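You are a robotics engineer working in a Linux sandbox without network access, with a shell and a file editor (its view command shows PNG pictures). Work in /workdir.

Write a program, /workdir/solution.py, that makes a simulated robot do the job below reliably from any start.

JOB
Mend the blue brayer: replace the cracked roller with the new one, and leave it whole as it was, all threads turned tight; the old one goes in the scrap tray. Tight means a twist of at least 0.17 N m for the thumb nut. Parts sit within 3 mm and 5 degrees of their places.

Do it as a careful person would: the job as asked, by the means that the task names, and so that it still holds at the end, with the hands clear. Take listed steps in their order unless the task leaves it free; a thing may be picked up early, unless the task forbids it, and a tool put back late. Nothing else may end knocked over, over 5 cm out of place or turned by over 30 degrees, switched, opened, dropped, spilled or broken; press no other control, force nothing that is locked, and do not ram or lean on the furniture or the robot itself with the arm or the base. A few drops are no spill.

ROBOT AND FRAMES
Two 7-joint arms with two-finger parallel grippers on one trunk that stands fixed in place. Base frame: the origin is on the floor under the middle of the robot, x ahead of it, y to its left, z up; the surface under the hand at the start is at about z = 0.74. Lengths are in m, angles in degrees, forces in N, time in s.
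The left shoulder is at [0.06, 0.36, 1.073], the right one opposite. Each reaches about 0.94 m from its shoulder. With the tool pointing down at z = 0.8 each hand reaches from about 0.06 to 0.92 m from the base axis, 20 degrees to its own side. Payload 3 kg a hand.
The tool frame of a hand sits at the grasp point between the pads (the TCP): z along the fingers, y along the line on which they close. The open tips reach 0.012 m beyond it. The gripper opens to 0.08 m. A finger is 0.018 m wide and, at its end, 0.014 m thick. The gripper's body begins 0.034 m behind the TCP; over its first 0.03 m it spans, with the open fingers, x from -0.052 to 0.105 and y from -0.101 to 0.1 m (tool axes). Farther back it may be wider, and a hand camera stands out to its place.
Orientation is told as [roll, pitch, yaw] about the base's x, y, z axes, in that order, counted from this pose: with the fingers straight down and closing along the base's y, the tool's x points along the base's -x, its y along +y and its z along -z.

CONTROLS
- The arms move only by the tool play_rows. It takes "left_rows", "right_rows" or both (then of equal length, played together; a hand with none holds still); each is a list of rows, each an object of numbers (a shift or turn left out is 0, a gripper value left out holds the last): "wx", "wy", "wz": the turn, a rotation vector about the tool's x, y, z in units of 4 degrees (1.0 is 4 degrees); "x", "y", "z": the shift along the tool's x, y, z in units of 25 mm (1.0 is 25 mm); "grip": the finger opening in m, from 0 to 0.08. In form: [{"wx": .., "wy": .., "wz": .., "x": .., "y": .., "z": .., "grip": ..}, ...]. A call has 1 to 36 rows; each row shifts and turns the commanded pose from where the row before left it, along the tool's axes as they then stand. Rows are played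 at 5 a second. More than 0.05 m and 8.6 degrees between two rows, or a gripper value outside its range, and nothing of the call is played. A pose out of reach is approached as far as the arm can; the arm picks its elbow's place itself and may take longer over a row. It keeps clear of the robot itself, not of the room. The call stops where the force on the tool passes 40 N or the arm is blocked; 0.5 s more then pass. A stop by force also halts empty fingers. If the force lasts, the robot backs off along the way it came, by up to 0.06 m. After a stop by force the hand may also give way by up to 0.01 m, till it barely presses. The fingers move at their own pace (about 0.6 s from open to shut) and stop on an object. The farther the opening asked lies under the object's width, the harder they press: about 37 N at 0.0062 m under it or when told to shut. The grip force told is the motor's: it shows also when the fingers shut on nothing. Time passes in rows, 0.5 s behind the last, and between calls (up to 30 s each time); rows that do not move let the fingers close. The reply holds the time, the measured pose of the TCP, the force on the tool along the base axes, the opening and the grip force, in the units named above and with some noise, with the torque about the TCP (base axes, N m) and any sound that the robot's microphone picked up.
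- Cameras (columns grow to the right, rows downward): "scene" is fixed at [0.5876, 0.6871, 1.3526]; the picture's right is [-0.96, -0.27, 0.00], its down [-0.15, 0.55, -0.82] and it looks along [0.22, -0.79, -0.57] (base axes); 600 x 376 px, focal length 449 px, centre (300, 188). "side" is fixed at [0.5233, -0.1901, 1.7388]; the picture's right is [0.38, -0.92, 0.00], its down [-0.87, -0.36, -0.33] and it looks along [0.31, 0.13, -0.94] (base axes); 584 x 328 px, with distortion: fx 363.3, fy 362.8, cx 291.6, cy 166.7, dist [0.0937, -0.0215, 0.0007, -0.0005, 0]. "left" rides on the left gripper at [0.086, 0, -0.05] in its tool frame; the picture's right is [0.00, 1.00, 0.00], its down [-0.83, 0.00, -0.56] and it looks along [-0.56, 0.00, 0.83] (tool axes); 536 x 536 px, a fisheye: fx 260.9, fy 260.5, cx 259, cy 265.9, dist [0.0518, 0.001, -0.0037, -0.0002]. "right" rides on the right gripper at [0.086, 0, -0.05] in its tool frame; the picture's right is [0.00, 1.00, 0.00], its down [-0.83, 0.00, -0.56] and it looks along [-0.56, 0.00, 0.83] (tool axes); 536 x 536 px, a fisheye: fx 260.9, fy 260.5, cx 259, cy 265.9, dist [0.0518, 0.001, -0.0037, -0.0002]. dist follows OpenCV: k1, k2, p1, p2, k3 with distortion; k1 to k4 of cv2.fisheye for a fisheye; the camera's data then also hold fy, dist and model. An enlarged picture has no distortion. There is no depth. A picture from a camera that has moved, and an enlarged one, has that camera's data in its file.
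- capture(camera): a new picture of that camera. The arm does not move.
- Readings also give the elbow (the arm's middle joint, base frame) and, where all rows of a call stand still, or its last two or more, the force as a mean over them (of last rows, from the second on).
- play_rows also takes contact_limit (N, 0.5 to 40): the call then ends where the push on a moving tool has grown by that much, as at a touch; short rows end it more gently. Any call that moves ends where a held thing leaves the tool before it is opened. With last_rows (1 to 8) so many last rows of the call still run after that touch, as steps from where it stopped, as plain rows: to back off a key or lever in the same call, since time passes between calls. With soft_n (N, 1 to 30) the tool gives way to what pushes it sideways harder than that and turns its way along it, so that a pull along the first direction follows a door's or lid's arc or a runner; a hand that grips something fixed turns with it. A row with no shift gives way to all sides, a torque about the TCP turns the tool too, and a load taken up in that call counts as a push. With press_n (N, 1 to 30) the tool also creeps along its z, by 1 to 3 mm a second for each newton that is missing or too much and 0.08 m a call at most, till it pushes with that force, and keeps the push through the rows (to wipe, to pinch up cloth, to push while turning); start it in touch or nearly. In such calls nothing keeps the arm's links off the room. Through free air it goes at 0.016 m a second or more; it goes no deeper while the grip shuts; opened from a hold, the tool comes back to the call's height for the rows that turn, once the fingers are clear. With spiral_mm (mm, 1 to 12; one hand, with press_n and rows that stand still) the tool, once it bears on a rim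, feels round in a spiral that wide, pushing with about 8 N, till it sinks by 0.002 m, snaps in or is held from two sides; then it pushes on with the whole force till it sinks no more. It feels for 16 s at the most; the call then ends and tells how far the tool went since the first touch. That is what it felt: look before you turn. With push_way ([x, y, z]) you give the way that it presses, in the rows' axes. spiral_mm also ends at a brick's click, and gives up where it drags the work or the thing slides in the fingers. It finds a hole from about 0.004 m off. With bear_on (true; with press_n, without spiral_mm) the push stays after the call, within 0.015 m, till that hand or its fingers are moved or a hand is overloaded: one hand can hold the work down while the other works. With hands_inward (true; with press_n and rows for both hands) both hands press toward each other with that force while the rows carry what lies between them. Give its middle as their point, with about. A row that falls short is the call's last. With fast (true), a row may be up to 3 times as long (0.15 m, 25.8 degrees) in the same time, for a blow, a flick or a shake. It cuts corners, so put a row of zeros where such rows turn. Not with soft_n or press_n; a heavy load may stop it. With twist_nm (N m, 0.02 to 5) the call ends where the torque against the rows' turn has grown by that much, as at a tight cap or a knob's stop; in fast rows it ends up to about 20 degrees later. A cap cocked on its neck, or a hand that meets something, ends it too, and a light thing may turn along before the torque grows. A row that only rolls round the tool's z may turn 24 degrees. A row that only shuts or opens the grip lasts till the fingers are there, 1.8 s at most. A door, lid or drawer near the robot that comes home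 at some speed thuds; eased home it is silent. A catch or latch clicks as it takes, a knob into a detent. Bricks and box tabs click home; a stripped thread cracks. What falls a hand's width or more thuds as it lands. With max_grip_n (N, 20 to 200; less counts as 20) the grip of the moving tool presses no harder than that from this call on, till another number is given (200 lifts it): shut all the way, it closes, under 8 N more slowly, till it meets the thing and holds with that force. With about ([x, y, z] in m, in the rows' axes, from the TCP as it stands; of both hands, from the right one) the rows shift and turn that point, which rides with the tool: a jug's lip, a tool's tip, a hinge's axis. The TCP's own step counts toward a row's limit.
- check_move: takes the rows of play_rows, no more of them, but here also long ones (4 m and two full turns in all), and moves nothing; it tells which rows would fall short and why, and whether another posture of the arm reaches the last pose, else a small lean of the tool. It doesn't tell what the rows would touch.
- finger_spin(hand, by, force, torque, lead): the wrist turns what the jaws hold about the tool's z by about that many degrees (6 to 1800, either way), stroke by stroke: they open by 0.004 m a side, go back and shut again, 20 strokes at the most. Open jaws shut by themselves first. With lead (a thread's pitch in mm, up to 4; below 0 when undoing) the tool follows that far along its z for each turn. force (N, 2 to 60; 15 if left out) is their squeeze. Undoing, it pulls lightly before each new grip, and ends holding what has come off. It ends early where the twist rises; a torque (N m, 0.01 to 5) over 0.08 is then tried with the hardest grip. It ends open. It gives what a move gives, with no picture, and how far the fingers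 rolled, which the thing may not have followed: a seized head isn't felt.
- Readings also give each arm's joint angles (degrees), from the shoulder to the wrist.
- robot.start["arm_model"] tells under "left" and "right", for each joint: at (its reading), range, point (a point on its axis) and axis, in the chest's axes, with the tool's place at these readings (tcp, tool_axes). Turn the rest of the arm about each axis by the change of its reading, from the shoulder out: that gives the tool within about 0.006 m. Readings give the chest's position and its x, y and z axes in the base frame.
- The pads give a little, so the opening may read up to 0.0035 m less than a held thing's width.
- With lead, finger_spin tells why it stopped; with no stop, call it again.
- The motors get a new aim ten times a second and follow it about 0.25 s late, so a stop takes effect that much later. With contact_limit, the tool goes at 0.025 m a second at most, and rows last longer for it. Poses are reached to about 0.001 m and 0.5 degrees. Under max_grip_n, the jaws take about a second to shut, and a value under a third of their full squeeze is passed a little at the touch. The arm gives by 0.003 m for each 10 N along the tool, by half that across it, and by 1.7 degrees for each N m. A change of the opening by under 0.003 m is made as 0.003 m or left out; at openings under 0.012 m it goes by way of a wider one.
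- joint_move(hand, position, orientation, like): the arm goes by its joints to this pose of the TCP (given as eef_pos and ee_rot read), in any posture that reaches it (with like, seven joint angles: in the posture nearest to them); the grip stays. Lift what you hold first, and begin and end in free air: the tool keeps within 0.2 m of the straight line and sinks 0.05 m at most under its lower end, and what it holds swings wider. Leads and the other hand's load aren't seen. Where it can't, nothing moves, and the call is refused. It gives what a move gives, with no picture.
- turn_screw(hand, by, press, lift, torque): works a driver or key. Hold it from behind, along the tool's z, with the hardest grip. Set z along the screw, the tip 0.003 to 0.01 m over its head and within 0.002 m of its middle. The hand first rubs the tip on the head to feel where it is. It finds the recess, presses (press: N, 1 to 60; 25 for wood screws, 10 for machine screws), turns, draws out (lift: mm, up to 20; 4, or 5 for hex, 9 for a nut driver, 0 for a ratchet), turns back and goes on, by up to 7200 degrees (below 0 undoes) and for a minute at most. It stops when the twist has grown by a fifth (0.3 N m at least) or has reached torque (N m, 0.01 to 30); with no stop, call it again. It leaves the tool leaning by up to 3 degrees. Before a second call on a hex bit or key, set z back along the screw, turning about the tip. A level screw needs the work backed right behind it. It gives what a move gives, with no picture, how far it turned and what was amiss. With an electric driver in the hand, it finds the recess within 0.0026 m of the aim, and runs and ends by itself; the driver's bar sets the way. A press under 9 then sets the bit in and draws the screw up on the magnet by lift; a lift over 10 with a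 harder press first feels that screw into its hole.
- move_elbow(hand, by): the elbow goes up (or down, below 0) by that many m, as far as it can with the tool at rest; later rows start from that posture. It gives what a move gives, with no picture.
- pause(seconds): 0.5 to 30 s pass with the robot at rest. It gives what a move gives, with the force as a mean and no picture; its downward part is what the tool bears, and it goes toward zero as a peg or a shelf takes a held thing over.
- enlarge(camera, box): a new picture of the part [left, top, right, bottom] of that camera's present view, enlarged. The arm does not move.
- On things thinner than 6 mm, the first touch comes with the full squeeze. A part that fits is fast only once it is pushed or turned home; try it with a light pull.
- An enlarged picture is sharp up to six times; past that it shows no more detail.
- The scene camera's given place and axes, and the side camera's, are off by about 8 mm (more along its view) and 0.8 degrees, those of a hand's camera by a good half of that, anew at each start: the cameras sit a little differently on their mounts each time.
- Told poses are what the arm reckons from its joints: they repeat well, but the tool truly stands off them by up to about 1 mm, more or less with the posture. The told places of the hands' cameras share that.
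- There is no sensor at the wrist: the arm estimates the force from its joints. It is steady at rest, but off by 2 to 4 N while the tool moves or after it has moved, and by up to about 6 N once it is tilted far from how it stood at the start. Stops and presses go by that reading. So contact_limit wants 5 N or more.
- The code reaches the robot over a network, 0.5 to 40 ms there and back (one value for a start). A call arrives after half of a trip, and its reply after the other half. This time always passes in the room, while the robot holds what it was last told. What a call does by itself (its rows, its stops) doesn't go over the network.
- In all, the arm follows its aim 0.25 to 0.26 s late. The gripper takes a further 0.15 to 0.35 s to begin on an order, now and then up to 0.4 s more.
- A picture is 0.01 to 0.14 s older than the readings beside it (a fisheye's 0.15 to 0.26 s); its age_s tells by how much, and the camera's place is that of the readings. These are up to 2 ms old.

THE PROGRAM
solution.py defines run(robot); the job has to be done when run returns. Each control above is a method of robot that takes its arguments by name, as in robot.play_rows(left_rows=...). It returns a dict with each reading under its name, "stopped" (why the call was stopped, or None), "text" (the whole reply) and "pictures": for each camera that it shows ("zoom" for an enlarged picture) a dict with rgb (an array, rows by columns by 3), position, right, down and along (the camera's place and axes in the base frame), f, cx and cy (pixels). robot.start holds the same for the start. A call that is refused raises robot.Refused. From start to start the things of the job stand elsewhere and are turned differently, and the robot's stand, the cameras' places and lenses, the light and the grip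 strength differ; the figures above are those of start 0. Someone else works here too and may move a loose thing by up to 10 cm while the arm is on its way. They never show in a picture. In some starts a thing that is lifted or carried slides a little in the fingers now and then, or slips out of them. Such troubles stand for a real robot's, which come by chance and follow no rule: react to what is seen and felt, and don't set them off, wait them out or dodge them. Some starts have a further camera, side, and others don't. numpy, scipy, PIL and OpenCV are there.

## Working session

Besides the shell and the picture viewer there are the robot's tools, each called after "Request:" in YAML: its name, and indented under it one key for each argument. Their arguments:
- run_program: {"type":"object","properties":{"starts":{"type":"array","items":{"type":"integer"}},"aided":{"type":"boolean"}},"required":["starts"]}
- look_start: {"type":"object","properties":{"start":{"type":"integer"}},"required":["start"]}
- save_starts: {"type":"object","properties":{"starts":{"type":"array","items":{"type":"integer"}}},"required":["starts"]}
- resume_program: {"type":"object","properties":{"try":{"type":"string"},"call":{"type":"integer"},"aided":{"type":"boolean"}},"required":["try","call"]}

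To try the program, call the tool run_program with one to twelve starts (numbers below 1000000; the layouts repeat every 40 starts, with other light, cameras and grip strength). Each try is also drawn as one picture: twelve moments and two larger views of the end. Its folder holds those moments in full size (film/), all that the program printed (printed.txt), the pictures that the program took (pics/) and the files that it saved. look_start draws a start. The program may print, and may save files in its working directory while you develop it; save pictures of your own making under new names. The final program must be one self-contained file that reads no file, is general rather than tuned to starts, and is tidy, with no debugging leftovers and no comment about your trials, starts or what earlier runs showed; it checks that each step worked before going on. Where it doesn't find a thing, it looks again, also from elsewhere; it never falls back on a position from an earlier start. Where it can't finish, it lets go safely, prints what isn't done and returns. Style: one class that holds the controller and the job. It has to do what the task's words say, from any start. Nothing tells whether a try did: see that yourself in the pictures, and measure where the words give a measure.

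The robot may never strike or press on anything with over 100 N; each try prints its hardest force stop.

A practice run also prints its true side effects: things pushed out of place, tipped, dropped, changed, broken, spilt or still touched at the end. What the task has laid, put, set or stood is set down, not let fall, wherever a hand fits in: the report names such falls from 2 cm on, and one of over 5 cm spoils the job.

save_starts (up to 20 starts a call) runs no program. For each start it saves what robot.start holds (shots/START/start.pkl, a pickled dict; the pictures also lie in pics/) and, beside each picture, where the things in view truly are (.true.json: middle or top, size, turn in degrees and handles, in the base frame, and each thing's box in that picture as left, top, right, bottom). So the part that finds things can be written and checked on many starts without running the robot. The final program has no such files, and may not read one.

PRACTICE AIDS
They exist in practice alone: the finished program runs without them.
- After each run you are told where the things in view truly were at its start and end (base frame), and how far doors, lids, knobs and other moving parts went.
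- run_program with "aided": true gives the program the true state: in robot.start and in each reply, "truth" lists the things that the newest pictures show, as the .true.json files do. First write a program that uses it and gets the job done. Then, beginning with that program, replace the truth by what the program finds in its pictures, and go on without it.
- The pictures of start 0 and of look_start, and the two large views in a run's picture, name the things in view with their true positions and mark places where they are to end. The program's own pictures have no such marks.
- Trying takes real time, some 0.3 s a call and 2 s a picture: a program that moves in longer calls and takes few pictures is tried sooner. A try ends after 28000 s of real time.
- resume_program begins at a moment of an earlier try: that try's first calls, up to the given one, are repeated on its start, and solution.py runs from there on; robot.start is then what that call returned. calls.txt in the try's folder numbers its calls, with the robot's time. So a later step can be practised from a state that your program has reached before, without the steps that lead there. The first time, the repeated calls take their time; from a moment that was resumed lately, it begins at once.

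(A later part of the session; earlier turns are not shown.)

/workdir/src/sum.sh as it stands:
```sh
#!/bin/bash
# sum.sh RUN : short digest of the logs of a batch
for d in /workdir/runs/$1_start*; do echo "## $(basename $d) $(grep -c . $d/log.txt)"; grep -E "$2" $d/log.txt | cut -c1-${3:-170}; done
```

Request:
run_program:
  starts: [240,218,213,234,237,211,216,229]
  aided: true

```text
start 240: the program ran to its end; ended at 1008 s after 570 calls; force stops 0; side effects: none; picture: runs/032_start240/film.png
truly, at the start (base frame, m): brayer frame middle [0.789, -0.077, 0.766], turned -17.0 degrees; new roller middle [0.941, -0.281, 0.762], turned -37.0 degrees; keeper plate middle [0.769, -0.139, 0.786], turned -17.0 degrees; thumb nut middle [0.728, -0.102, 0.789], turned -17.0 degrees; thumb nut middle [0.824, -0.132, 0.789], turned -17.0 degrees; cracked roller middle [0.764, -0.157, 0.77], turned -17.0 degrees; scrap top [0.81, 0.2, 0.744], turned -87.0 degrees; scrap tray middle [0.81, 0.2, 0.755], turned -87.0 degrees; roller cradle middle [0.81, -0.34, 0.758], turned 0.0 degrees
truly, at the end (base frame, m): brayer frame middle [0.789, -0.077, 0.766], turned -17.0 degrees; new roller middle [0.765, -0.157, 0.77], turned -17.0 degrees; keeper plate middle [0.771, -0.139, 0.786], turned -17.0 degrees; thumb nut middle [0.729, -0.102, 0.789], turned 74.0 degrees; thumb nut middle [0.824, -0.132, 0.789], turned 42.0 degrees; cracked roller middle [0.811, 0.2, 0.766], turned -177.0 degrees; scrap top [0.81, 0.2, 0.744], turned -87.0 degrees; roller cradle middle [0.81, -0.34, 0.758], turned 0.0 degrees; scrap tray middle [0.81, 0.2, 0.755], turned -87.0 degrees
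done

start 218: the program ran to its end; ended at 1049 s after 589 calls; force stops 0; side effects: none; picture: runs/032_start218/film.png
truly, at the start (base frame, m): brayer frame middle [0.699, -0.146, 0.766], turned 6.0 degrees; new roller middle [0.878, -0.074, 0.762], turned 52.0 degrees; keeper plate middle [0.705, -0.21, 0.786], turned 6.0 degrees; thumb nut middle [0.653, -0.192, 0.789], turned 6.0 degrees; thumb nut middle [0.753, -0.183, 0.789], turned 6.0 degrees; cracked roller middle [0.707, -0.229, 0.77], turned 6.0 degrees; scrap top [0.81, 0.2, 0.744], turned -87.0 degrees; scrap tray middle [0.81, 0.2, 0.755], turned -87.0 degrees
truly, at the end (base frame, m): brayer frame middle [0.699, -0.146, 0.766], turned 5.0 degrees; new roller middle [0.708, -0.229, 0.77], turned 5.0 degrees; keeper plate middle [0.706, -0.211, 0.786], turned 6.0 degrees; thumb nut middle [0.653, -0.192, 0.789], turned -7.0 degrees; thumb nut middle [0.753, -0.183, 0.789], turned -30.0 degrees; cracked roller middle [0.81, 0.2, 0.766], turned -177.0 degrees; scrap top [0.81, 0.2, 0.744], turned -87.0 degrees; roller cradle middle [0.81, -0.34, 0.758], turned 0.0 degrees; scrap tray middle [0.81, 0.2, 0.755], turned -87.0 degrees
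done

start 213: the program ran to its end; ended at 949 s after 541 calls; force stops 0; side effects: none; picture: runs/032_start213/film.png
truly, at the start (base frame, m): brayer frame middle [0.736, 0.05, 0.766], turned -27.0 degrees; new roller middle [0.708, -0.3, 0.768], turned 98.0 degrees; keeper plate middle [0.706, -0.008, 0.786], turned -27.0 degrees; thumb nut middle [0.672, 0.035, 0.789], turned -27.0 degrees; thumb nut middle [0.761, -0.011, 0.789], turned -27.0 degrees; cracked roller middle [0.697, -0.025, 0.77], turned -27.0 degrees; scrap top [0.71, 0.25, 0.744], turned -87.0 degrees; scrap tray middle [0.71, 0.25, 0.755], turned -87.0 degrees; roller cradle middle [0.733, -0.278, 0.758], turned 5.0 degrees
truly, at the end (base frame, m): brayer frame middle [0.736, 0.05, 0.766], turned -27.0 degrees; new roller middle [0.698, -0.024, 0.77], turned 153.0 degrees; keeper plate middle [0.707, -0.007, 0.786], turned -27.0 degrees; thumb nut middle [0.672, 0.036, 0.789], turned -13.0 degrees; thumb nut middle [0.761, -0.01, 0.789], turned -49.0 degrees; cracked roller middle [0.712, 0.249, 0.766], turned 3.0 degrees; scrap top [0.711, 0.25, 0.744], turned -87.0 degrees; roller cradle middle [0.733, -0.278, 0.758], turned 5.0 degrees; scrap tray middle [0.711, 0.25, 0.755], turned -87.0 degrees
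done

start 234: the program ran to its end; ended at 962 s after 560 calls; force stops 0; side effects: none; picture: runs/032_start234/film.png
truly, at the start (base frame, m): brayer frame middle [0.655, 0.037, 0.766], turned 11.0 degrees; new roller middle [0.638, -0.348, 0.768], turned -109.0 degrees; keeper plate middle [0.668, -0.026, 0.786], turned 11.0 degrees; thumb nut middle [0.614, -0.014, 0.789], turned 11.0 degrees; thumb nut middle [0.712, 0.006, 0.789], turned 11.0 degrees; cracked roller middle [0.671, -0.045, 0.77], turned 11.0 degrees; scrap top [0.71, 0.25, 0.744], turned -87.0 degrees; roller cradle middle [0.63, -0.318, 0.758], turned -14.0 degrees; scrap tray middle [0.71, 0.25, 0.755], turned -87.0 degrees
truly, at the end (base frame, m): brayer frame middle [0.656, 0.037, 0.766], turned 11.0 degrees; new roller middle [0.673, -0.046, 0.77], turned -169.0 degrees; keeper plate middle [0.669, -0.026, 0.786], turned 11.0 degrees; thumb nut middle [0.615, -0.014, 0.789], turned -3.0 degrees; thumb nut middle [0.713, 0.006, 0.789], turned 19.0 degrees; cracked roller middle [0.71, 0.251, 0.766], turned -177.0 degrees; scrap top [0.71, 0.25, 0.744], turned -87.0 degrees; roller cradle middle [0.63, -0.318, 0.758], turned -14.0 degrees; scrap tray middle [0.71, 0.25, 0.755], turned -87.0 degrees
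done

start 237: the program ran to its end; ended at 1116 s after 604 calls; force stops 0; side effects: none; picture: runs/032_start237/film.png
truly, at the start (base frame, m): brayer frame middle [0.699, 0.109, 0.766], turned -10.0 degrees; new roller middle [0.813, -0.145, 0.768], turned 63.0 degrees; keeper plate middle [0.688, 0.045, 0.786], turned -10.0 degrees; thumb nut middle [0.642, 0.076, 0.789], turned -10.0 degrees; thumb nut middle [0.741, 0.059, 0.789], turned -10.0 degrees; cracked roller middle [0.684, 0.026, 0.77], turned -10.0 degrees; scrap top [0.76, 0.35, 0.744], turned -87.0 degrees; scrap tray middle [0.76, 0.35, 0.755], turned -87.0 degrees; roller cradle middle [0.834, -0.165, 0.758], turned -26.0 degrees
truly, at the end (base frame, m): brayer frame middle [0.699, 0.109, 0.766], turned -10.0 degrees; new roller middle [0.684, 0.026, 0.77], turned -10.0 degrees; keeper plate middle [0.688, 0.044, 0.786], turned -10.0 degrees; thumb nut middle [0.642, 0.076, 0.789], turned -18.0 degrees; thumb nut middle [0.741, 0.059, 0.789], turned 5.0 degrees; cracked roller middle [0.761, 0.35, 0.766], turned 3.0 degrees; scrap top [0.761, 0.35, 0.744], turned -87.0 degrees; scrap tray middle [0.761, 0.35, 0.755], turned -87.0 degrees; roller cradle middle [0.834, -0.165, 0.758], turned -26.0 degrees
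done

start 211: the program ran to its end; ended at 1044 s after 583 calls; force stops 0; side effects: none; picture: runs/032_start211/film.png
truly, at the start (base frame, m): brayer frame middle [0.665, -0.076, 0.766], turned 41.0 degrees; new roller middle [0.838, 0.09, 0.762], turned -111.0 degrees; keeper plate middle [0.707, -0.125, 0.786], turned 41.0 degrees; thumb nut middle [0.655, -0.14, 0.789], turned 41.0 degrees; thumb nut middle [0.73, -0.075, 0.789], turned 41.0 degrees; cracked roller middle [0.72, -0.139, 0.77], turned 41.0 degrees; scrap top [0.71, 0.25, 0.744], turned -87.0 degrees; scrap tray middle [0.71, 0.25, 0.755], turned -87.0 degrees; roller cradle middle [0.71, -0.29, 0.758], turned 0.0 degrees
truly, at the end (base frame, m): brayer frame middle [0.666, -0.076, 0.766], turned 41.0 degrees; new roller middle [0.722, -0.139, 0.77], turned 41.0 degrees; keeper plate middle [0.709, -0.124, 0.786], turned 41.0 degrees; thumb nut middle [0.655, -0.14, 0.789], turned 39.0 degrees; thumb nut middle [0.731, -0.075, 0.789], turned 51.0 degrees; cracked roller middle [0.71, 0.251, 0.766], turned 3.0 degrees; scrap top [0.711, 0.25, 0.744], turned -87.0 degrees; roller cradle middle [0.71, -0.29, 0.758], turned 0.0 degrees; scrap tray middle [0.711, 0.25, 0.755], turned -87.0 degrees
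done

start 216: the program ran to its end; ended at 203 s after 155 calls; force stops 0; side effects: none; picture: runs/032_start216/film.png
truly, at the start (base frame, m): brayer frame middle [0.791, 0.069, 0.766], turned -64.0 degrees; new roller middle [0.763, -0.113, 0.77], turned -1.0 degrees; keeper plate middle [0.732, 0.041, 0.786], turned -64.0 degrees; thumb nut middle [0.731, 0.096, 0.789], turned -64.0 degrees; thumb nut middle [0.774, 0.005, 0.789], turned -64.0 degrees; cracked roller middle [0.715, 0.032, 0.77], turned -64.0 degrees; scrap top [0.76, 0.3, 0.744], turned -87.0 degrees; roller cradle middle [0.762, -0.153, 0.758], turned -1.0 degrees; scrap tray middle [0.76, 0.3, 0.755], turned -87.0 degrees
truly, at the end (base frame, m): brayer frame middle [0.666, 0.062, 0.766], turned 1.0 degrees; new roller middle [0.763, -0.113, 0.77], turned -1.0 degrees; keeper plate middle [0.667, -0.003, 0.786], turned 1.0 degrees; thumb nut middle [0.617, 0.019, 0.789], turned 1.0 degrees; thumb nut middle [0.717, 0.02, 0.789], turned 1.0 degrees; cracked roller middle [0.667, -0.022, 0.77], turned 1.0 degrees; scrap top [0.76, 0.3, 0.744], turned -87.0 degrees; scrap tray middle [0.76, 0.3, 0.755], turned -87.0 degrees; roller cradle middle [0.762, -0.153, 0.758], turned -1.0 degrees
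FAILED step 2 call 150 RuntimeError: the near thumb nut does not come off

start 229: the program ran to its end; ended at 1100 s after 620 calls; force stops 0; side effects: none; picture: runs/032_start229/film.png
truly, at the start (base frame, m): brayer frame middle [0.691, 0.022, 0.766], turned 1.0 degrees; new roller middle [0.825, 0.087, 0.762], turned -96.0 degrees; keeper plate middle [0.692, -0.042, 0.786], turned 1.0 degrees; thumb nut middle [0.642, -0.021, 0.789], turned 1.0 degrees; thumb nut middle [0.742, -0.018, 0.789], turned 1.0 degrees; cracked roller middle [0.693, -0.061, 0.77], turned 1.0 degrees; scrap top [0.76, 0.25, 0.744], turned -87.0 degrees; scrap tray middle [0.76, 0.25, 0.755], turned -87.0 degrees; roller cradle middle [0.76, -0.29, 0.758], turned 0.0 degrees
truly, at the end (base frame, m): brayer frame middle [0.689, 0.022, 0.766], turned 2.0 degrees; new roller middle [0.693, -0.062, 0.77], turned -178.0 degrees; keeper plate middle [0.692, -0.043, 0.786], turned 2.0 degrees; thumb nut middle [0.641, -0.022, 0.789], turned 132.0 degrees; thumb nut middle [0.741, -0.019, 0.789], turned 73.0 degrees; cracked roller middle [0.756, 0.255, 0.766], turned -177.0 degrees; scrap top [0.76, 0.25, 0.744], turned -87.0 degrees; roller cradle middle [0.76, -0.29, 0.758], turned 0.0 degrees; scrap tray middle [0.76, 0.25, 0.755], turned -87.0 degrees
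done
```

```bash
cd /workdir/runs; sed -n '19,200p' 032_start216/log.txt | grep -v "steer miss" | sed 's/stopped in row/SR/; s/the force on the tool changed.*/limit/' | cut -c1-330 | head -60
```

```text
  51   74.3 take brayer Way(left,[748.7  49.  796.5][180.    0.   25.5])
  57   86.9  match brayer 2 True share [0.71] step [ 0.1 -0.4 -0.  -0.   0.   0. ] err[-1.1 -0.4 -0. ] yaw -64.4/-64.0 tilt 0
  59   90.8   ease left [748.4  48.8 796.5][-180.     0.    25.6] -> 0.0012 gaps 0.0363 0.08 F [-0.7, -0.6, -0.5]
  60   91.9  close_on left [748.4  48.8 796.5][-180.     0.    25.6] -> True gaps 0.0252 0.08 F [-0.7, -0.5, -0.4]
  60   91.9 take -> True
  60   91.9 lay [666.  20. 740.][0. 0. 0.]
  64   95.7  match brayer 2 True share [0.64] step [-0.3  2.   1.4  0.4 -0.3 -0.5] err[-0.8 -0.   0.3] yaw -0.5/0.0 tilt 1
  68   99.2  ease left [666.7  14.4 793.7][-179.7    0.4   90.5] -> 0.0020 gaps 0.0252 0.08 F [0.1, 0.1, 0.4]
  73  103.5  match brayer 2 True share [0.72] step [-0.1 -0.6 -0.   0.   0.   0.2] err[-0.2  0.4 -0. ] yaw 0.2/0.0 tilt 0
  73  103.5 lay -> True
  73  103.5 choose_bench -> [665.9  19.4 740. ][0.  0.  0.2] gaps 0.0363 0.08 F [-0.2, 0.1, 0.5]
  77  107.6 match brayer 1 True share [0.63] step [-0.3 -0.3  0.  -0.  -0.  -0.3] err[-0.3  0.1  0. ] yaw -0.1/0.0 tilt 0
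  81  114.3  ease left [665.9 139.1 759.5][-180.    14.    89.9] -> 0.0011 gaps 0.0504 0.08 F [0.3, -0.9, 0.2]
  82  115.7 close_on left [665.9 139.1 759.5][-180.    14.    89.9] -> True gaps 0.0273 0.08 F [0.4, -1.0, 0.2]
  82  115.7 =========== STEP 2 cpu 19 [5.1, 44.5, 13.7, 105.9, 8.2, 27.5, -82.9] [-11.6, 12.8, -0.4, 120.9, -0.1, 46.2, -12.0]
  82  115.7 unscrew near thumb nut
  82  115.7  reach_nut near thumb nut
  87  121.5   match brayer 2 True share [0.68] step [ 0.6  0.5 -0.   0.   0.   0.3] err[ 0.2  0.6 -0. ] yaw 0.1/0.0 tilt 0
  90  126.2   ease right [616.3  19.5 803. ][180.    0.  -89.9] -> 0.0007 gaps 0.0273 0.0315 F [-0.3, -0.4, 0.8]
  93  128.5   match brayer 1 True share [0.72] step [-0.1 -0.5  0.  -0.  -0.   0. ] err[-0.  -0.9 -0. ] yaw 0.2/0.0 tilt 0
  93  128.5   match near thumb nut 1 True share [0.69] step [ 0.3  0.1  0.5 -0.   0.  -0. ] err[-1.   0.2  0.5] yaw 90.2/0.0 tilt 0
  93  128.5  nut_rise near thumb nut -> 0.0005 gaps 0.0273 0.0315 F [-0.6, 0.1, 0.2]
  94  130.2  ! {} None ['right hand out of reach, approached as far as the arm can: row 5 (row 5: the arm would meet the other arm; short by 0.0 m and 11.0 degrees)'] F [-0.8, -0.8, -0.6] [1.0, -2.7, 0.6] T [-0.01, -0.1, -0.09]
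  95  131.3  ! {} None ['right hand out of reach, approached as far as the arm can: row 3 (row 3: the arm would meet the other arm; short by 0.0 m and 16.0 degrees)'] F [-1.4, -0.7, -0.1] [1.5, -1.5, 0.8] T [0.0, -0.25, 0.0]
  96  132.5  ! {} None ['right hand out of reach, approached as far as the arm can: row 3 (row 3: the arm would meet the other arm; short by 0.0 m and 16.0 degrees)'] F [-0.8, -0.3, 0.6] [1.7, -1.7, 0.3] T [-0.02, -0.19, 0.04]
  99  135.2   match brayer 1 True share [0.69] step [ 0.3 -0.1  0.  -0.  -0.   0. ] err[-0.8 -1.  -0. ] yaw 0.2/0.0 tilt 0
  99  135.2   match near thumb nut 1 True share [0.68] step [ 0.3  0.1  0.1 -0.   0.  -0. ] err[-0.7  0.   0.5] yaw 90.2/0.0 tilt 0
  99  135.2  nut_rise near thumb nut -> 0.0005 gaps 0.0273 0.0315 F [-1.2, -0.3, -1.3]
 100  136.9  ! {} None ['right hand out of reach, approached as far as the arm can: row 5 (row 5: the arm would meet the other arm; short by 0.0 m and 10.0 degrees)'] F [0.1, -0.2, 0.6] [1.5, 0.1, -0.6] T [-0.03, -0.07, -0.01]
 101  138.0  ! {} None ['right hand out of reach, approached as far as the arm can: row 3 (row 3: the arm would meet the other arm; short by 0.0 m and 15.0 degrees)'] F [0.6, -0.1, 1.3] [1.9, 0.5, -0.1] T [-0.03, 0.0, 0.02]
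 102  139.1  ! {} None ['right hand out of reach, approached as far as the arm can: row 3 (row 3: the arm would meet the other arm; short by 0.0 m and 16.0 degrees)'] F [0.6, -0.1, 1.2] [-0.5, -0.5, 0.1] T [-0.03, 0.02, 0.02]
 103  140.2  ! {} None ['right hand out of reach, approached as far as the arm can: row 3 (row 3: the arm would meet the other arm; short by 0.0 m and 16.0 degrees)'] F [0.6, 0.0, 1.3] [-1.1, 0.9, 0.6] T [-0.03, 0.02, 0.02]
 104  141.3  ! {} None ['right hand out of reach, approached as far as the arm can: row 3 (row 3: the arm would meet the other arm; short by 0.0 m and 16.0 degrees)'] F [0.7, 0.0, 1.3] [-1.0, 1.1, 1.1] T [-0.03, 0.02, 0.02]
 105  142.4  ! {} None ['right hand out of reach, approached as far as the arm can: row 3 (row 3: the arm would meet the other arm; short by 0.0 m and 16.0 degrees)'] F [0.7, -0.1, 1.4] [-0.8, 0.5, 0.2] T [-0.03, 0.01, 0.02]
 106  143.6  ! {} None ['right hand out of reach, approached as far as the arm can: row 3 (row 3: the arm would meet the other arm; short by 0.0 m and 16.0 degrees)'] F [0.8, 0.0, 1.4] [-0.8, -0.3, -0.2] T [-0.05, 0.02, 0.02]
 107  144.7  ! {} None ['right hand out of reach, approached as far as the arm can: row 3 (row 3: the arm would meet the other arm; short by 0.0 m and 16.0 degrees)'] F [0.7, 0.0, 1.4] [0.0, 0.6, 0.5] T [-0.04, 0.01, 0.03]
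 108  145.8  ! {} None ['right hand out of reach, approached as far as the arm can: row 3 (row 3: the arm would meet the other arm; short by 0.0 m and 16.0 degrees)'] F [0.7, 0.0, 1.4] [1.6, 1.0, 1.9] T [-0.04, 0.01, 0.02]
 109  146.9  ! {} None ['right hand out of reach, approached as far as the arm can: row 3 (row 3: the arm would meet the other arm; short by 0.0 m and 16.0 degrees)'] F [0.7, 0.1, 1.5] [1.6, 0.5, 1.6] T [-0.05, 0.01, 0.02]
 110  148.0  ! {} None ['right hand out of reach, approached as far as the arm can: row 3 (row 3: the arm would meet the other arm; short by 0.0 m and 16.0 degrees)'] F [0.7, -0.1, 1.4] [2.4, 0.3, 2.1] T [-0.03, 0.01, 0.02]
 111  149.1  ! {} None ['right hand out of reach, approached as far as the arm can: row 3 (row 3: the arm would meet the other arm; short by 0.0 m and 16.0 degrees)'] F [0.7, 0.0, 1.4] [2.5, 1.0, 0.8] T [-0.04, 0.01, 0.02]
 112  150.2  ! {} None ['right hand out of reach, approached as far as the arm can: row 3 (row 3: the arm would meet the other arm; short by 0.0 m and 16.0 degrees)'] F [0.7, 0.0, 1.3] [1.0, 0.2, -0.1] T [-0.04, 0.02, 0.02]
 113  151.3  ! {} None ['right hand out of reach, approached as far as the arm can: row 3 (row 3: the arm would meet the other arm; short by 0.0 m and 16.0 degrees)'] F [0.7, 0.0, 1.4] [0.0, 1.4, -0.4] T [-0.04, 0.02, 0.02]
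 114  152.4  ! {} None ['right hand out of reach, approached as far as the arm can: row 3 (row 3: the arm would meet the other arm; short by 0.0 m and 16.0 degrees)'] F [0.7, 0.0, 1.4] [-0.3, 1.1, -0.1] T [-0.04, 0.02, 0.02]
 115  153.6  ! {} None ['right hand out of reach, approached as far as the arm can: row 3 (row 3: the arm would meet the other arm; short by 0.0 m and 16.0 degrees)'] F [0.7, 0.0, 1.4] [1.7, 2.0, 0.5] T [-0.03, 0.01, 0.02]
 116  154.7  ! {} None ['right hand out of reach, approached as far as the arm can: row 3 (row 3: the arm would meet the other arm; short by 0.0 m and 16.0 degrees)'] F [0.7, 0.0, 1.4] [1.7, 1.5, -0.4] T [-0.03, 0.01, 0.02]
 117  155.8  ! {} None ['right hand out of reach, approached as far as the arm can: row 3 (row 3: the arm would meet the other arm; short by 0.0 m and 16.0 degrees)'] F [0.7, -0.1, 1.4] [2.7, 0.1, -1.4] T [-0.03, 0.02, 0.02]
 120  158.5   match brayer 1 True share [0.7] step [ 0.1  0.2  0.  -0.  -0.   0.1] err[-0.7 -0.9 -0. ] yaw 0.3/0.0 tilt 0
 120  158.5   match near thumb nut 1 True share [0.69] step [ 0.3  0.1  0.  -0.   0.  -0. ] err[-0.6  0.1  0.6] yaw 90.3/0.0 tilt 0
 120  158.5  nut_rise near thumb nut -> 0.0006 gaps 0.0273 0.0315 F [-0.2, 0.4, 0.0]
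 121  160.2  ! {} None ['right hand out of reach, approached as far as the arm can: row 5 (row 5: the arm would meet the other arm; short by 0.0 m and 10.0 degrees)'] F [-0.2, -1.1, -0.8] [1.1, -0.8, 1.9] T [-0.06, -0.08, -0.1]
 122  161.3  ! {} None ['right hand out of reach, approached as far as the arm can: row 3 (row 3: the arm would meet the other arm; short by 0.0 m and 15.0 degrees)'] F [-0.3, -0.6, -2.0] [0.2, 0.6, 1.4] T [-0.04, -0.16, -0.04]
 123  162.4  ! {} None ['right hand out of reach, approached as far as the arm can: row 3 (row 3: the arm would meet the other arm; short by 0.0 m and 15.0 degrees)'] F [-0.3, -0.5, -2.1] [-0.3, 0.4, 2.3] T [-0.06, -0.16, -0.04]
 124  163.5  ! {} None ['right hand out of reach, approached as far as the arm can: row 3 (row 3: the arm would meet the other arm; short by 0.0 m and 15.0 degrees)'] F [-0.2, -0.6, -2.1] [1.5, -0.4, 2.0] T [-0.04, -0.15, -0.04]
 127  166.3   match brayer 1 True share [0.72] step [ 0.2  0.   0.  -0.   0.   0. ] err[-0.5 -0.8 -0. ] yaw 0.3/0.0 tilt 0
 127  166.3   match near thumb nut 1 True share [0.69] step [ 0.3  0.1 -0.  -0.   0.  -0. ] err[-0.4  0.2  0.6] yaw 90.3/0.0 tilt 0
 127  166.3  nut_rise near thumb nut -> 0.0006 gaps 0.0273 0.0315 F [-0.7, -0.8, -0.9]
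 128  167.9  ! {} None ['right hand out of reach, approached as far as the arm can: row 5 (row 5: the arm would meet the other arm; short by 0.0 m and 8.0 degrees)'] F [0.3, 0.6, 1.0] [1.3, 1.0, 2.0] T [-0.12, -0.06, -0.04]
 129  169.0  ! {} None ['right hand out of reach, approached as far as the arm can: row 3 (row 3: the arm would meet the other arm; short by 0.0 m and 15.0 degrees)'] F [0.5, 0.4, 1.0] [0.3, -0.7, 1.7] T [-0.1, -0.04, -0.05]
 130  170.2  ! {} None ['right hand out of reach, approached as far as the arm can: row 3 (row 3: the arm would meet the other arm; short by 0.0 m and 15.0 degrees)'] F [0.5, 0.3, 1.0] [-0.2, 1.2, 1.4] T [-0.09, -0.03, -0.05]
 131  171.3  ! {} None ['right hand out of reach, approached as far as the arm can: row 3 (row 3: the arm would meet the other arm; short by 0.0 m and 15.0 degrees)'] F [0.6, 0.3, 1.0] [0.2, 0.7, 1.1] T [-0.08, -0.03, -0.05]
```

```bash
cd /workdir/src; ./sum.sh 032 "False|INJ|retrieve|find |reach_nut|roll |drag |look_closely|close_on left|left the tool|heard|other arm" 150 | grep -v "turn_down\|reach_nut\|spot right" | head -120
```

```text
## 032_start211 295
   4    5.9 find brayer
  21   34.6 find scrap tray [left,right]
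  55   89.1   roll new roller left [828.7  92.7 794.5][-161.    -0.1 -111.1] [-0.  0.  0.]
  69  119.5   close_on left [813.6  98.5 768. ][-168.    -0.1 -111.1] -> True gaps 0.0433 0.0801 F [-0.3, 1.5, 0.5]
 135  210.4 close_on left [647.1 -12.1 759.5][-180.    14.    80.1] -> True gaps 0.0275 0.0559 F [0.0, 1.3, 0.6]
 294  556.6   close_on left [615.5  85.2 768.4][-180.    -0.  -119.8] -> True gaps 0.0429 0.0557 F [-0.1, 0.6, 0.5]
 321  586.3 close_on left [648.5 -11.9 759.5][180.   14.   79.9] -> True gaps 0.0275 0.0557 F [-0.8, -0.4, 0.5]
## 032_start213 273
   4    6.0 find brayer
  21   36.1 find scrap tray [left,right]
  56   93.6   roll new roller right [ 708.9 -300.5  801.8][-180.     0.    97.7] [0. 0. 0.]
 117  170.3 close_on left [593.3 149.7 759.5][-180.    14.   100.6] -> True gaps 0.0277 0.0361 F [0.1, 0.5, 0.8]
 256  475.9   close_on left [623.1 -11.2 776.4][ 155.     0.  -169.7] -> True gaps 0.0428 0.0361 F [0.4, 0.0, 1.6]
 281  505.2 close_on left [593.3 151.6 759.5][180.   14.  100.4] -> True gaps 0.0277 0.0361 F [1.1, 0.2, 0.6]
## 032_start216 112
   4    5.6 find brayer
  23   32.4 find scrap tray [left,right]
  60   91.9  close_on left [748.4  48.8 796.5][-180.     0.    25.6] -> True gaps 0.0252 0.08 F [-0.7, -0.5, -0.4]
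  82  115.7 close_on left [665.9 139.1 759.5][-180.    14.    89.9] -> True gaps 0.0273 0.08 F [0.4, -1.0, 0.2]
  94  130.2  ! {} None ['right hand out of reach, approached as far as the arm can: row 5 (row 5: the arm would meet the other arm; short by 0.0 m and
  95  131.3  ! {} None ['right hand out of reach, approached as far as the arm can: row 3 (row 3: the arm would meet the other arm; short by 0.0 m and
  96  132.5  ! {} None ['right hand out of reach, approached as far as the arm can: row 3 (row 3: the arm would meet the other arm; short by 0.0 m and
 100  136.9  ! {} None ['right hand out of reach, approached as far as the arm can: row 5 (row 5: the arm would meet the other arm; short by 0.0 m and
 101  138.0  ! {} None ['right hand out of reach, approached as far as the arm can: row 3 (row 3: the arm would meet the other arm; short by 0.0 m and
 102  139.1  ! {} None ['right hand out of reach, approached as far as the arm can: row 3 (row 3: the arm would meet the other arm; short by 0.0 m and
 103  140.2  ! {} None ['right hand out of reach, approached as far as the arm can: row 3 (row 3: the arm would meet the other arm; short by 0.0 m and
 104  141.3  ! {} None ['right hand out of reach, approached as far as the arm can: row 3 (row 3: the arm would meet the other arm; short by 0.0 m and
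 105  142.4  ! {} None ['right hand out of reach, approached as far as the arm can: row 3 (row 3: the arm would meet the other arm; short by 0.0 m and
 106  143.6  ! {} None ['right hand out of reach, approached as far as the arm can: row 3 (row 3: the arm would meet the other arm; short by 0.0 m and
 107  144.7  ! {} None ['right hand out of reach, approached as far as the arm can: row 3 (row 3: the arm would meet the other arm; short by 0.0 m and
 108  145.8  ! {} None ['right hand out of reach, approached as far as the arm can: row 3 (row 3: the arm would meet the other arm; short by 0.0 m and
 109  146.9  ! {} None ['right hand out of reach, approached as far as the arm can: row 3 (row 3: the arm would meet the other arm; short by 0.0 m and
 110  148.0  ! {} None ['right hand out of reach, approached as far as the arm can: row 3 (row 3: the arm would meet the other arm; short by 0.0 m and
 111  149.1  ! {} None ['right hand out of reach, approached as far as the arm can: row 3 (row 3: the arm would meet the other arm; short by 0.0 m and
 112  150.2  ! {} None ['right hand out of reach, approached as far as the arm can: row 3 (row 3: the arm would meet the other arm; short by 0.0 m and
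 113  151.3  ! {} None ['right hand out of reach, approached as far as the arm can: row 3 (row 3: the arm would meet the other arm; short by 0.0 m and
 114  152.4  ! {} None ['right hand out of reach, approached as far as the arm can: row 3 (row 3: the arm would meet the other arm; short by 0.0 m and
 115  153.6  ! {} None ['right hand out of reach, approached as far as the arm can: row 3 (row 3: the arm would meet the other arm; short by 0.0 m and
 116  154.7  ! {} None ['right hand out of reach, approached as far as the arm can: row 3 (row 3: the arm would meet the other arm; short by 0.0 m and
 117  155.8  ! {} None ['right hand out of reach, approached as far as the arm can: row 3 (row 3: the arm would meet the other arm; short by 0.0 m and
 121  160.2  ! {} None ['right hand out of reach, approached as far as the arm can: row 5 (row 5: the arm would meet the other arm; short by 0.0 m and
 122  161.3  ! {} None ['right hand out of reach, approached as far as the arm can: row 3 (row 3: the arm would meet the other arm; short by 0.0 m and
 123  162.4  ! {} None ['right hand out of reach, approached as far as the arm can: row 3 (row 3: the arm would meet the other arm; short by 0.0 m and
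 124  163.5  ! {} None ['right hand out of reach, approached as far as the arm can: row 3 (row 3: the arm would meet the other arm; short by 0.0 m and
 128  167.9  ! {} None ['right hand out of reach, approached as far as the arm can: row 5 (row 5: the arm would meet the other arm; short by 0.0 m and
 129  169.0  ! {} None ['right hand out of reach, approached as far as the arm can: row 3 (row 3: the arm would meet the other arm; short by 0.0 m and
 130  170.2  ! {} None ['right hand out of reach, approached as far as the arm can: row 3 (row 3: the arm would meet the other arm; short by 0.0 m and
 131  171.3  ! {} None ['right hand out of reach, approached as far as the arm can: row 3 (row 3: the arm would meet the other arm; short by 0.0 m and
 135  175.7  ! {} None ['right hand out of reach, approached as far as the arm can: row 5 (row 5: the arm would meet the other arm; short by 0.0 m and
 136  176.8  ! {} None ['right hand out of reach, approached as far as the arm can: row 3 (row 3: the arm would meet the other arm; short by 0.0 m and
 137  177.9  ! {} None ['right hand out of reach, approached as far as the arm can: row 3 (row 3: the arm would meet the other arm; short by 0.0 m and
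 138  179.0  ! {} None ['right hand out of reach, approached as far as the arm can: row 3 (row 3: the arm would meet the other arm; short by 0.0 m and
 142  183.6  ! {} None ['right hand out of reach, approached as far as the arm can: row 5 (row 5: the arm would meet the other arm; short by 0.0 m and
 143  184.7  ! {} None ['right hand out of reach, approached as far as the arm can: row 3 (row 3: the arm would meet the other arm; short by 0.0 m and
 144  185.8  ! {} None ['right hand out of reach, approached as far as the arm can: row 3 (row 3: the arm would meet the other arm; short by 0.0 m and
 145  186.9  ! {} None ['right hand out of reach, approached as far as the arm can: row 3 (row 3: the arm would meet the other arm; short by 0.0 m and
 146  188.1  ! {} None ['right hand out of reach, approached as far as the arm can: row 3 (row 3: the arm would meet the other arm; short by 0.0 m and
 147  189.2  ! {} None ['right hand out of reach, approached as far as the arm can: row 3 (row 3: the arm would meet the other arm; short by 0.0 m and
## 032_start218 294
   4    5.8 find brayer
  21   33.0 find scrap tray [left,right]
  53   80.9   roll new roller right [861.5 -67.3 793.9][-151.2   19.5 -117.9] [-0.  0.  0.]
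  61   93.5   roll new roller right [851.3 -55.  793.9][-151.2   19.4 -118. ] [-0.  0.  0.]
 117  172.9 close_on left [735.3 -13.4 759.5][-180.    14.    80.1] -> True gaps 0.0274 0.0364 F [0.4, 0.2, -1.2]
 160  296.4   ! {} stopped in row 17 (right hand): the held thing left the tool; the commanded pose is now the measured one ['stopped in row 17 (right
 160  296.4   retrieve
 162  298.8    find near thumb nut
 179  325.1   retrieve -> False
 179  325.1  lay -> False
 205  359.5   close_on left [735.2 -14.7 759.5][-180.   14.   80.] -> True gaps 0.0274 0.0356 F [0.4, -0.1, -1.3]
 313  578.8   close_on left [676.1  40.9 768.6][-180.    -0.    90.3] -> True gaps 0.0428 0.0558 F [-0.2, -1.2, -1.3]
 340  608.7 close_on left [735.4 -13.  759.5][-180.    14.    79.3] -> True gaps 0.0277 0.0558 F [0.8, -0.4, -1.0]
## 032_start229 295
   4    5.6 find brayer
  22   32.9 find scrap tray [left,right]
  60   93.3   close_on left [825.6 123.6 767.9][161.    0.   84.2] -> True gaps 0.043 0.0799 F [0.8, 1.1, 0.5]
  80  121.0 close_on left [688.1 100.1 759.5][-180.    14.    91.6] -> True gaps 0.0274 0.0799 F [1.2, -2.3, 0.6]
 124  241.2   ! {} stopped in row 5 (right hand): the held thing left the tool; the commanded pose is now the measured one ['stopped in row 5 (right h
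 124  241.2   retrieve
 126  243.6    find near thumb nut
 143  270.6   retrieve -> False
 143  270.6  lay -> False
 171  312.6   close_on left [688.  101.  759.5][180.   14.   91.9] -> True gaps 0.0276 0.0357 F [0.4, 0.2, 0.1]
 281  539.1   close_on left [626.1 164.8 768.5][180.   -0.   89.8] -> True gaps 0.0428 0.056 F [1.6, 1.0, -1.5]
 282  541.2   ! {} stopped in row 8 (left hand): the held thing left the tool; the commanded pose is now the measured one ['stopped in row 8 (left han
 282  541.2   retrieve
 284  543.9    find cracked roller
 312  577.5   retrieve -> False
 312  577.5  scrap -> False
 321  589.3   close_on left [658.1 152.6 768.9][180.    0.  104.6] -> True gaps 0.0434 0.056 F [1.0, -1.2, -1.2]
 347  617.1 close_on left [687.3 100.9 759.5][180.   14.   91.6] -> True gaps 0.0279 0.056 F [0.1, -0.9, -0.8]
 389  661.0   ! {} stopped in row 8 (right hand): the held thing left the tool; the commanded pose is now the measured one ['stopped in row 8 (right h
 389  661.0   retrieve
 391  663.4    find keeper plate
 408  689.7   retrieve -> False
 408  689.7  insert -> False
 416  704.6  close_on left [686.1 100.6 759.5][180.   14.   92.1] -> True gaps 0.0274 0.036 F [1.1, 0.5, -1.8]
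## 032_start234 279
   4    5.5 find brayer
  22   31.8 find scrap tray [left,right]
  57   83.9   roll new roller right [ 637.9 -347.6  802.1][-180.     0.2 -108.3] [-0.  0.  0.]
  95  131.8  close_on left [662.8  -7.8 796.5][180.   -0.  101.6] -> True gaps 0.0253 0.0558 F [-0.3, -1.9, 1.6]
 114  151.8 close_on left [665.7  89.3 759.5][-180.    14.    89.8] -> True gaps 0.0275 0.0558 F [-0.8, -0.6, 0.0]
 277  497.1   close_on left [574.9  63.7 768.3][-180.    -0.2   89.9] -> True gaps 0.0428 0.0559 F [0.5, -1.5, 1.5]
 304  526.9 close_on left [665.4  88.8 759.5][180.   14.   89.7] -> True gaps 0.0277 0.0559 F [0.3, -0.9, -1.1]
 547  948.6   close_on left [660.4 -33.8 796.5][180.    0.   87.8] -> True gaps 0.0253 0.0316 F [0.1, -2.1, 0.4]
## 032_start237 303
   4    5.4 find brayer
  22   33.8 find scrap tray [left,right]
  58   85.6   roll new roller right [ 810.5 -149.6  804.6][ 179.9   22.  -116.9] [ 0. -0.  0.]
 116  160.8 close_on left [654.5 110.  759.5][180.   14.   89.5] -> True gaps 0.0275 0.0362 F [-1.1, -0.4, 1.5]
 253  472.0   close_on left [632.5 -53.6 776.4][155.    0.  179.4] -> True gaps 0.0429 0.0362 F [-0.3, -1.9, 0.7]
 278  505.9 close_on left [655.1 111.2 759.5][180.   14.   89.2] -> True gaps 0.0275 0.0362 F [0.1, 0.0, 0.4]
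## 032_start240 292
   4    6.2 find brayer
  21   33.5 find scrap tray [left,right]
  57   89.8   drag new roller right [ 886.  -240.3  766.7][-164.9  -37.3  -46.9] [-0.  0. 45.]
 123  177.7 close_on left [734.9  30.8 759.5][-180.    14.    90.3] -> True gaps 0.0276 0.0363 F [-1.5, -1.2, -0.5]
 282  524.0   close_on left [669.5 113.6 768.3][180.   -0.   90.1] -> True gaps 0.0428 0.0559 F [-1.1, -0.7, 2.1]
```

```bash
cd /workdir; ls; wc -l src/*.py; cat src/mk.sh; ls runs | tail -5
```

```text
devlib.py
exp1.py
exp10.py
exp11.py
exp12.py
exp13.py
exp2.py
exp3.py
exp4.py
exp5.py
exp6.py
exp7.py
exp8.py
exp9.py
gview.py
mont.py
pics
runs
shots
solution.py
src
start0
tools_list.py
view
     7 src/build.py
    33 src/data.py
    31 src/dbg.py
   104 src/debug.py
    55 src/e1.py
     7 src/ed.py
    68 src/find.py
   141 src/fit.py
   229 src/geo.py
   919 src/main.py
   102 src/mock.py
   125 src/parts.py
   107 src/plan.py
    17 src/t1.py
    27 src/t10.py
    17 src/t11.py
    24 src/t12.py
    23 src/t13.py
    16 src/t14.py
     8 src/t15.py
    15 src/t16.py
     8 src/t17.py
    14 src/t18.py
    11 src/t19.py
    58 src/t2.py
    22 src/t20.py
    12 src/t21.py
    10 src/t22.py
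    12 src/t23.py
    10 src/t24.py
    21 src/t25.py
     7 src/t26.py
    25 src/t3.py
    15 src/t4.py
     8 src/t5.py
    22 src/t6.py
    19 src/t7.py
    12 src/t8.py
    29 src/t9.py
    16 src/vw.py
    62 src/x17.py
    25 src/x18.py
    45 src/x19.py
    21 src/x20.py
    14 src/x21.py
    24 src/x22.py
    14 src/x23.py
    11 src/x24.py
    21 src/xarm.py
    66 src/xctl.py
  2709 total
#!/bin/bash
# mk.sh [UPTO] [state.pkl]  -> debug build ; mk.sh final -> final build
cd /workdir/src
if [ "$1" = final ]; then python3 build.py geo.py fit.py find.py parts.py plan.py main.py; exit; fi
python3 build.py geo.py fit.py find.py parts.py plan.py main.py debug.py
echo "UPTO=${1:-None}" >> ../solution.py
if [ -n "$2" ]; then echo "RESUME='$(base64 -w0 $2)'" >> ../solution.py; python3 -c "
import pickle;print('resume at call',pickle.load(open('$2','rb'))[1]['n'])"; fi
python3 -c "import sys;sys.path.insert(0,'/workdir');import solution"
032_start218
032_start229
032_start234
032_start237
032_start240
```

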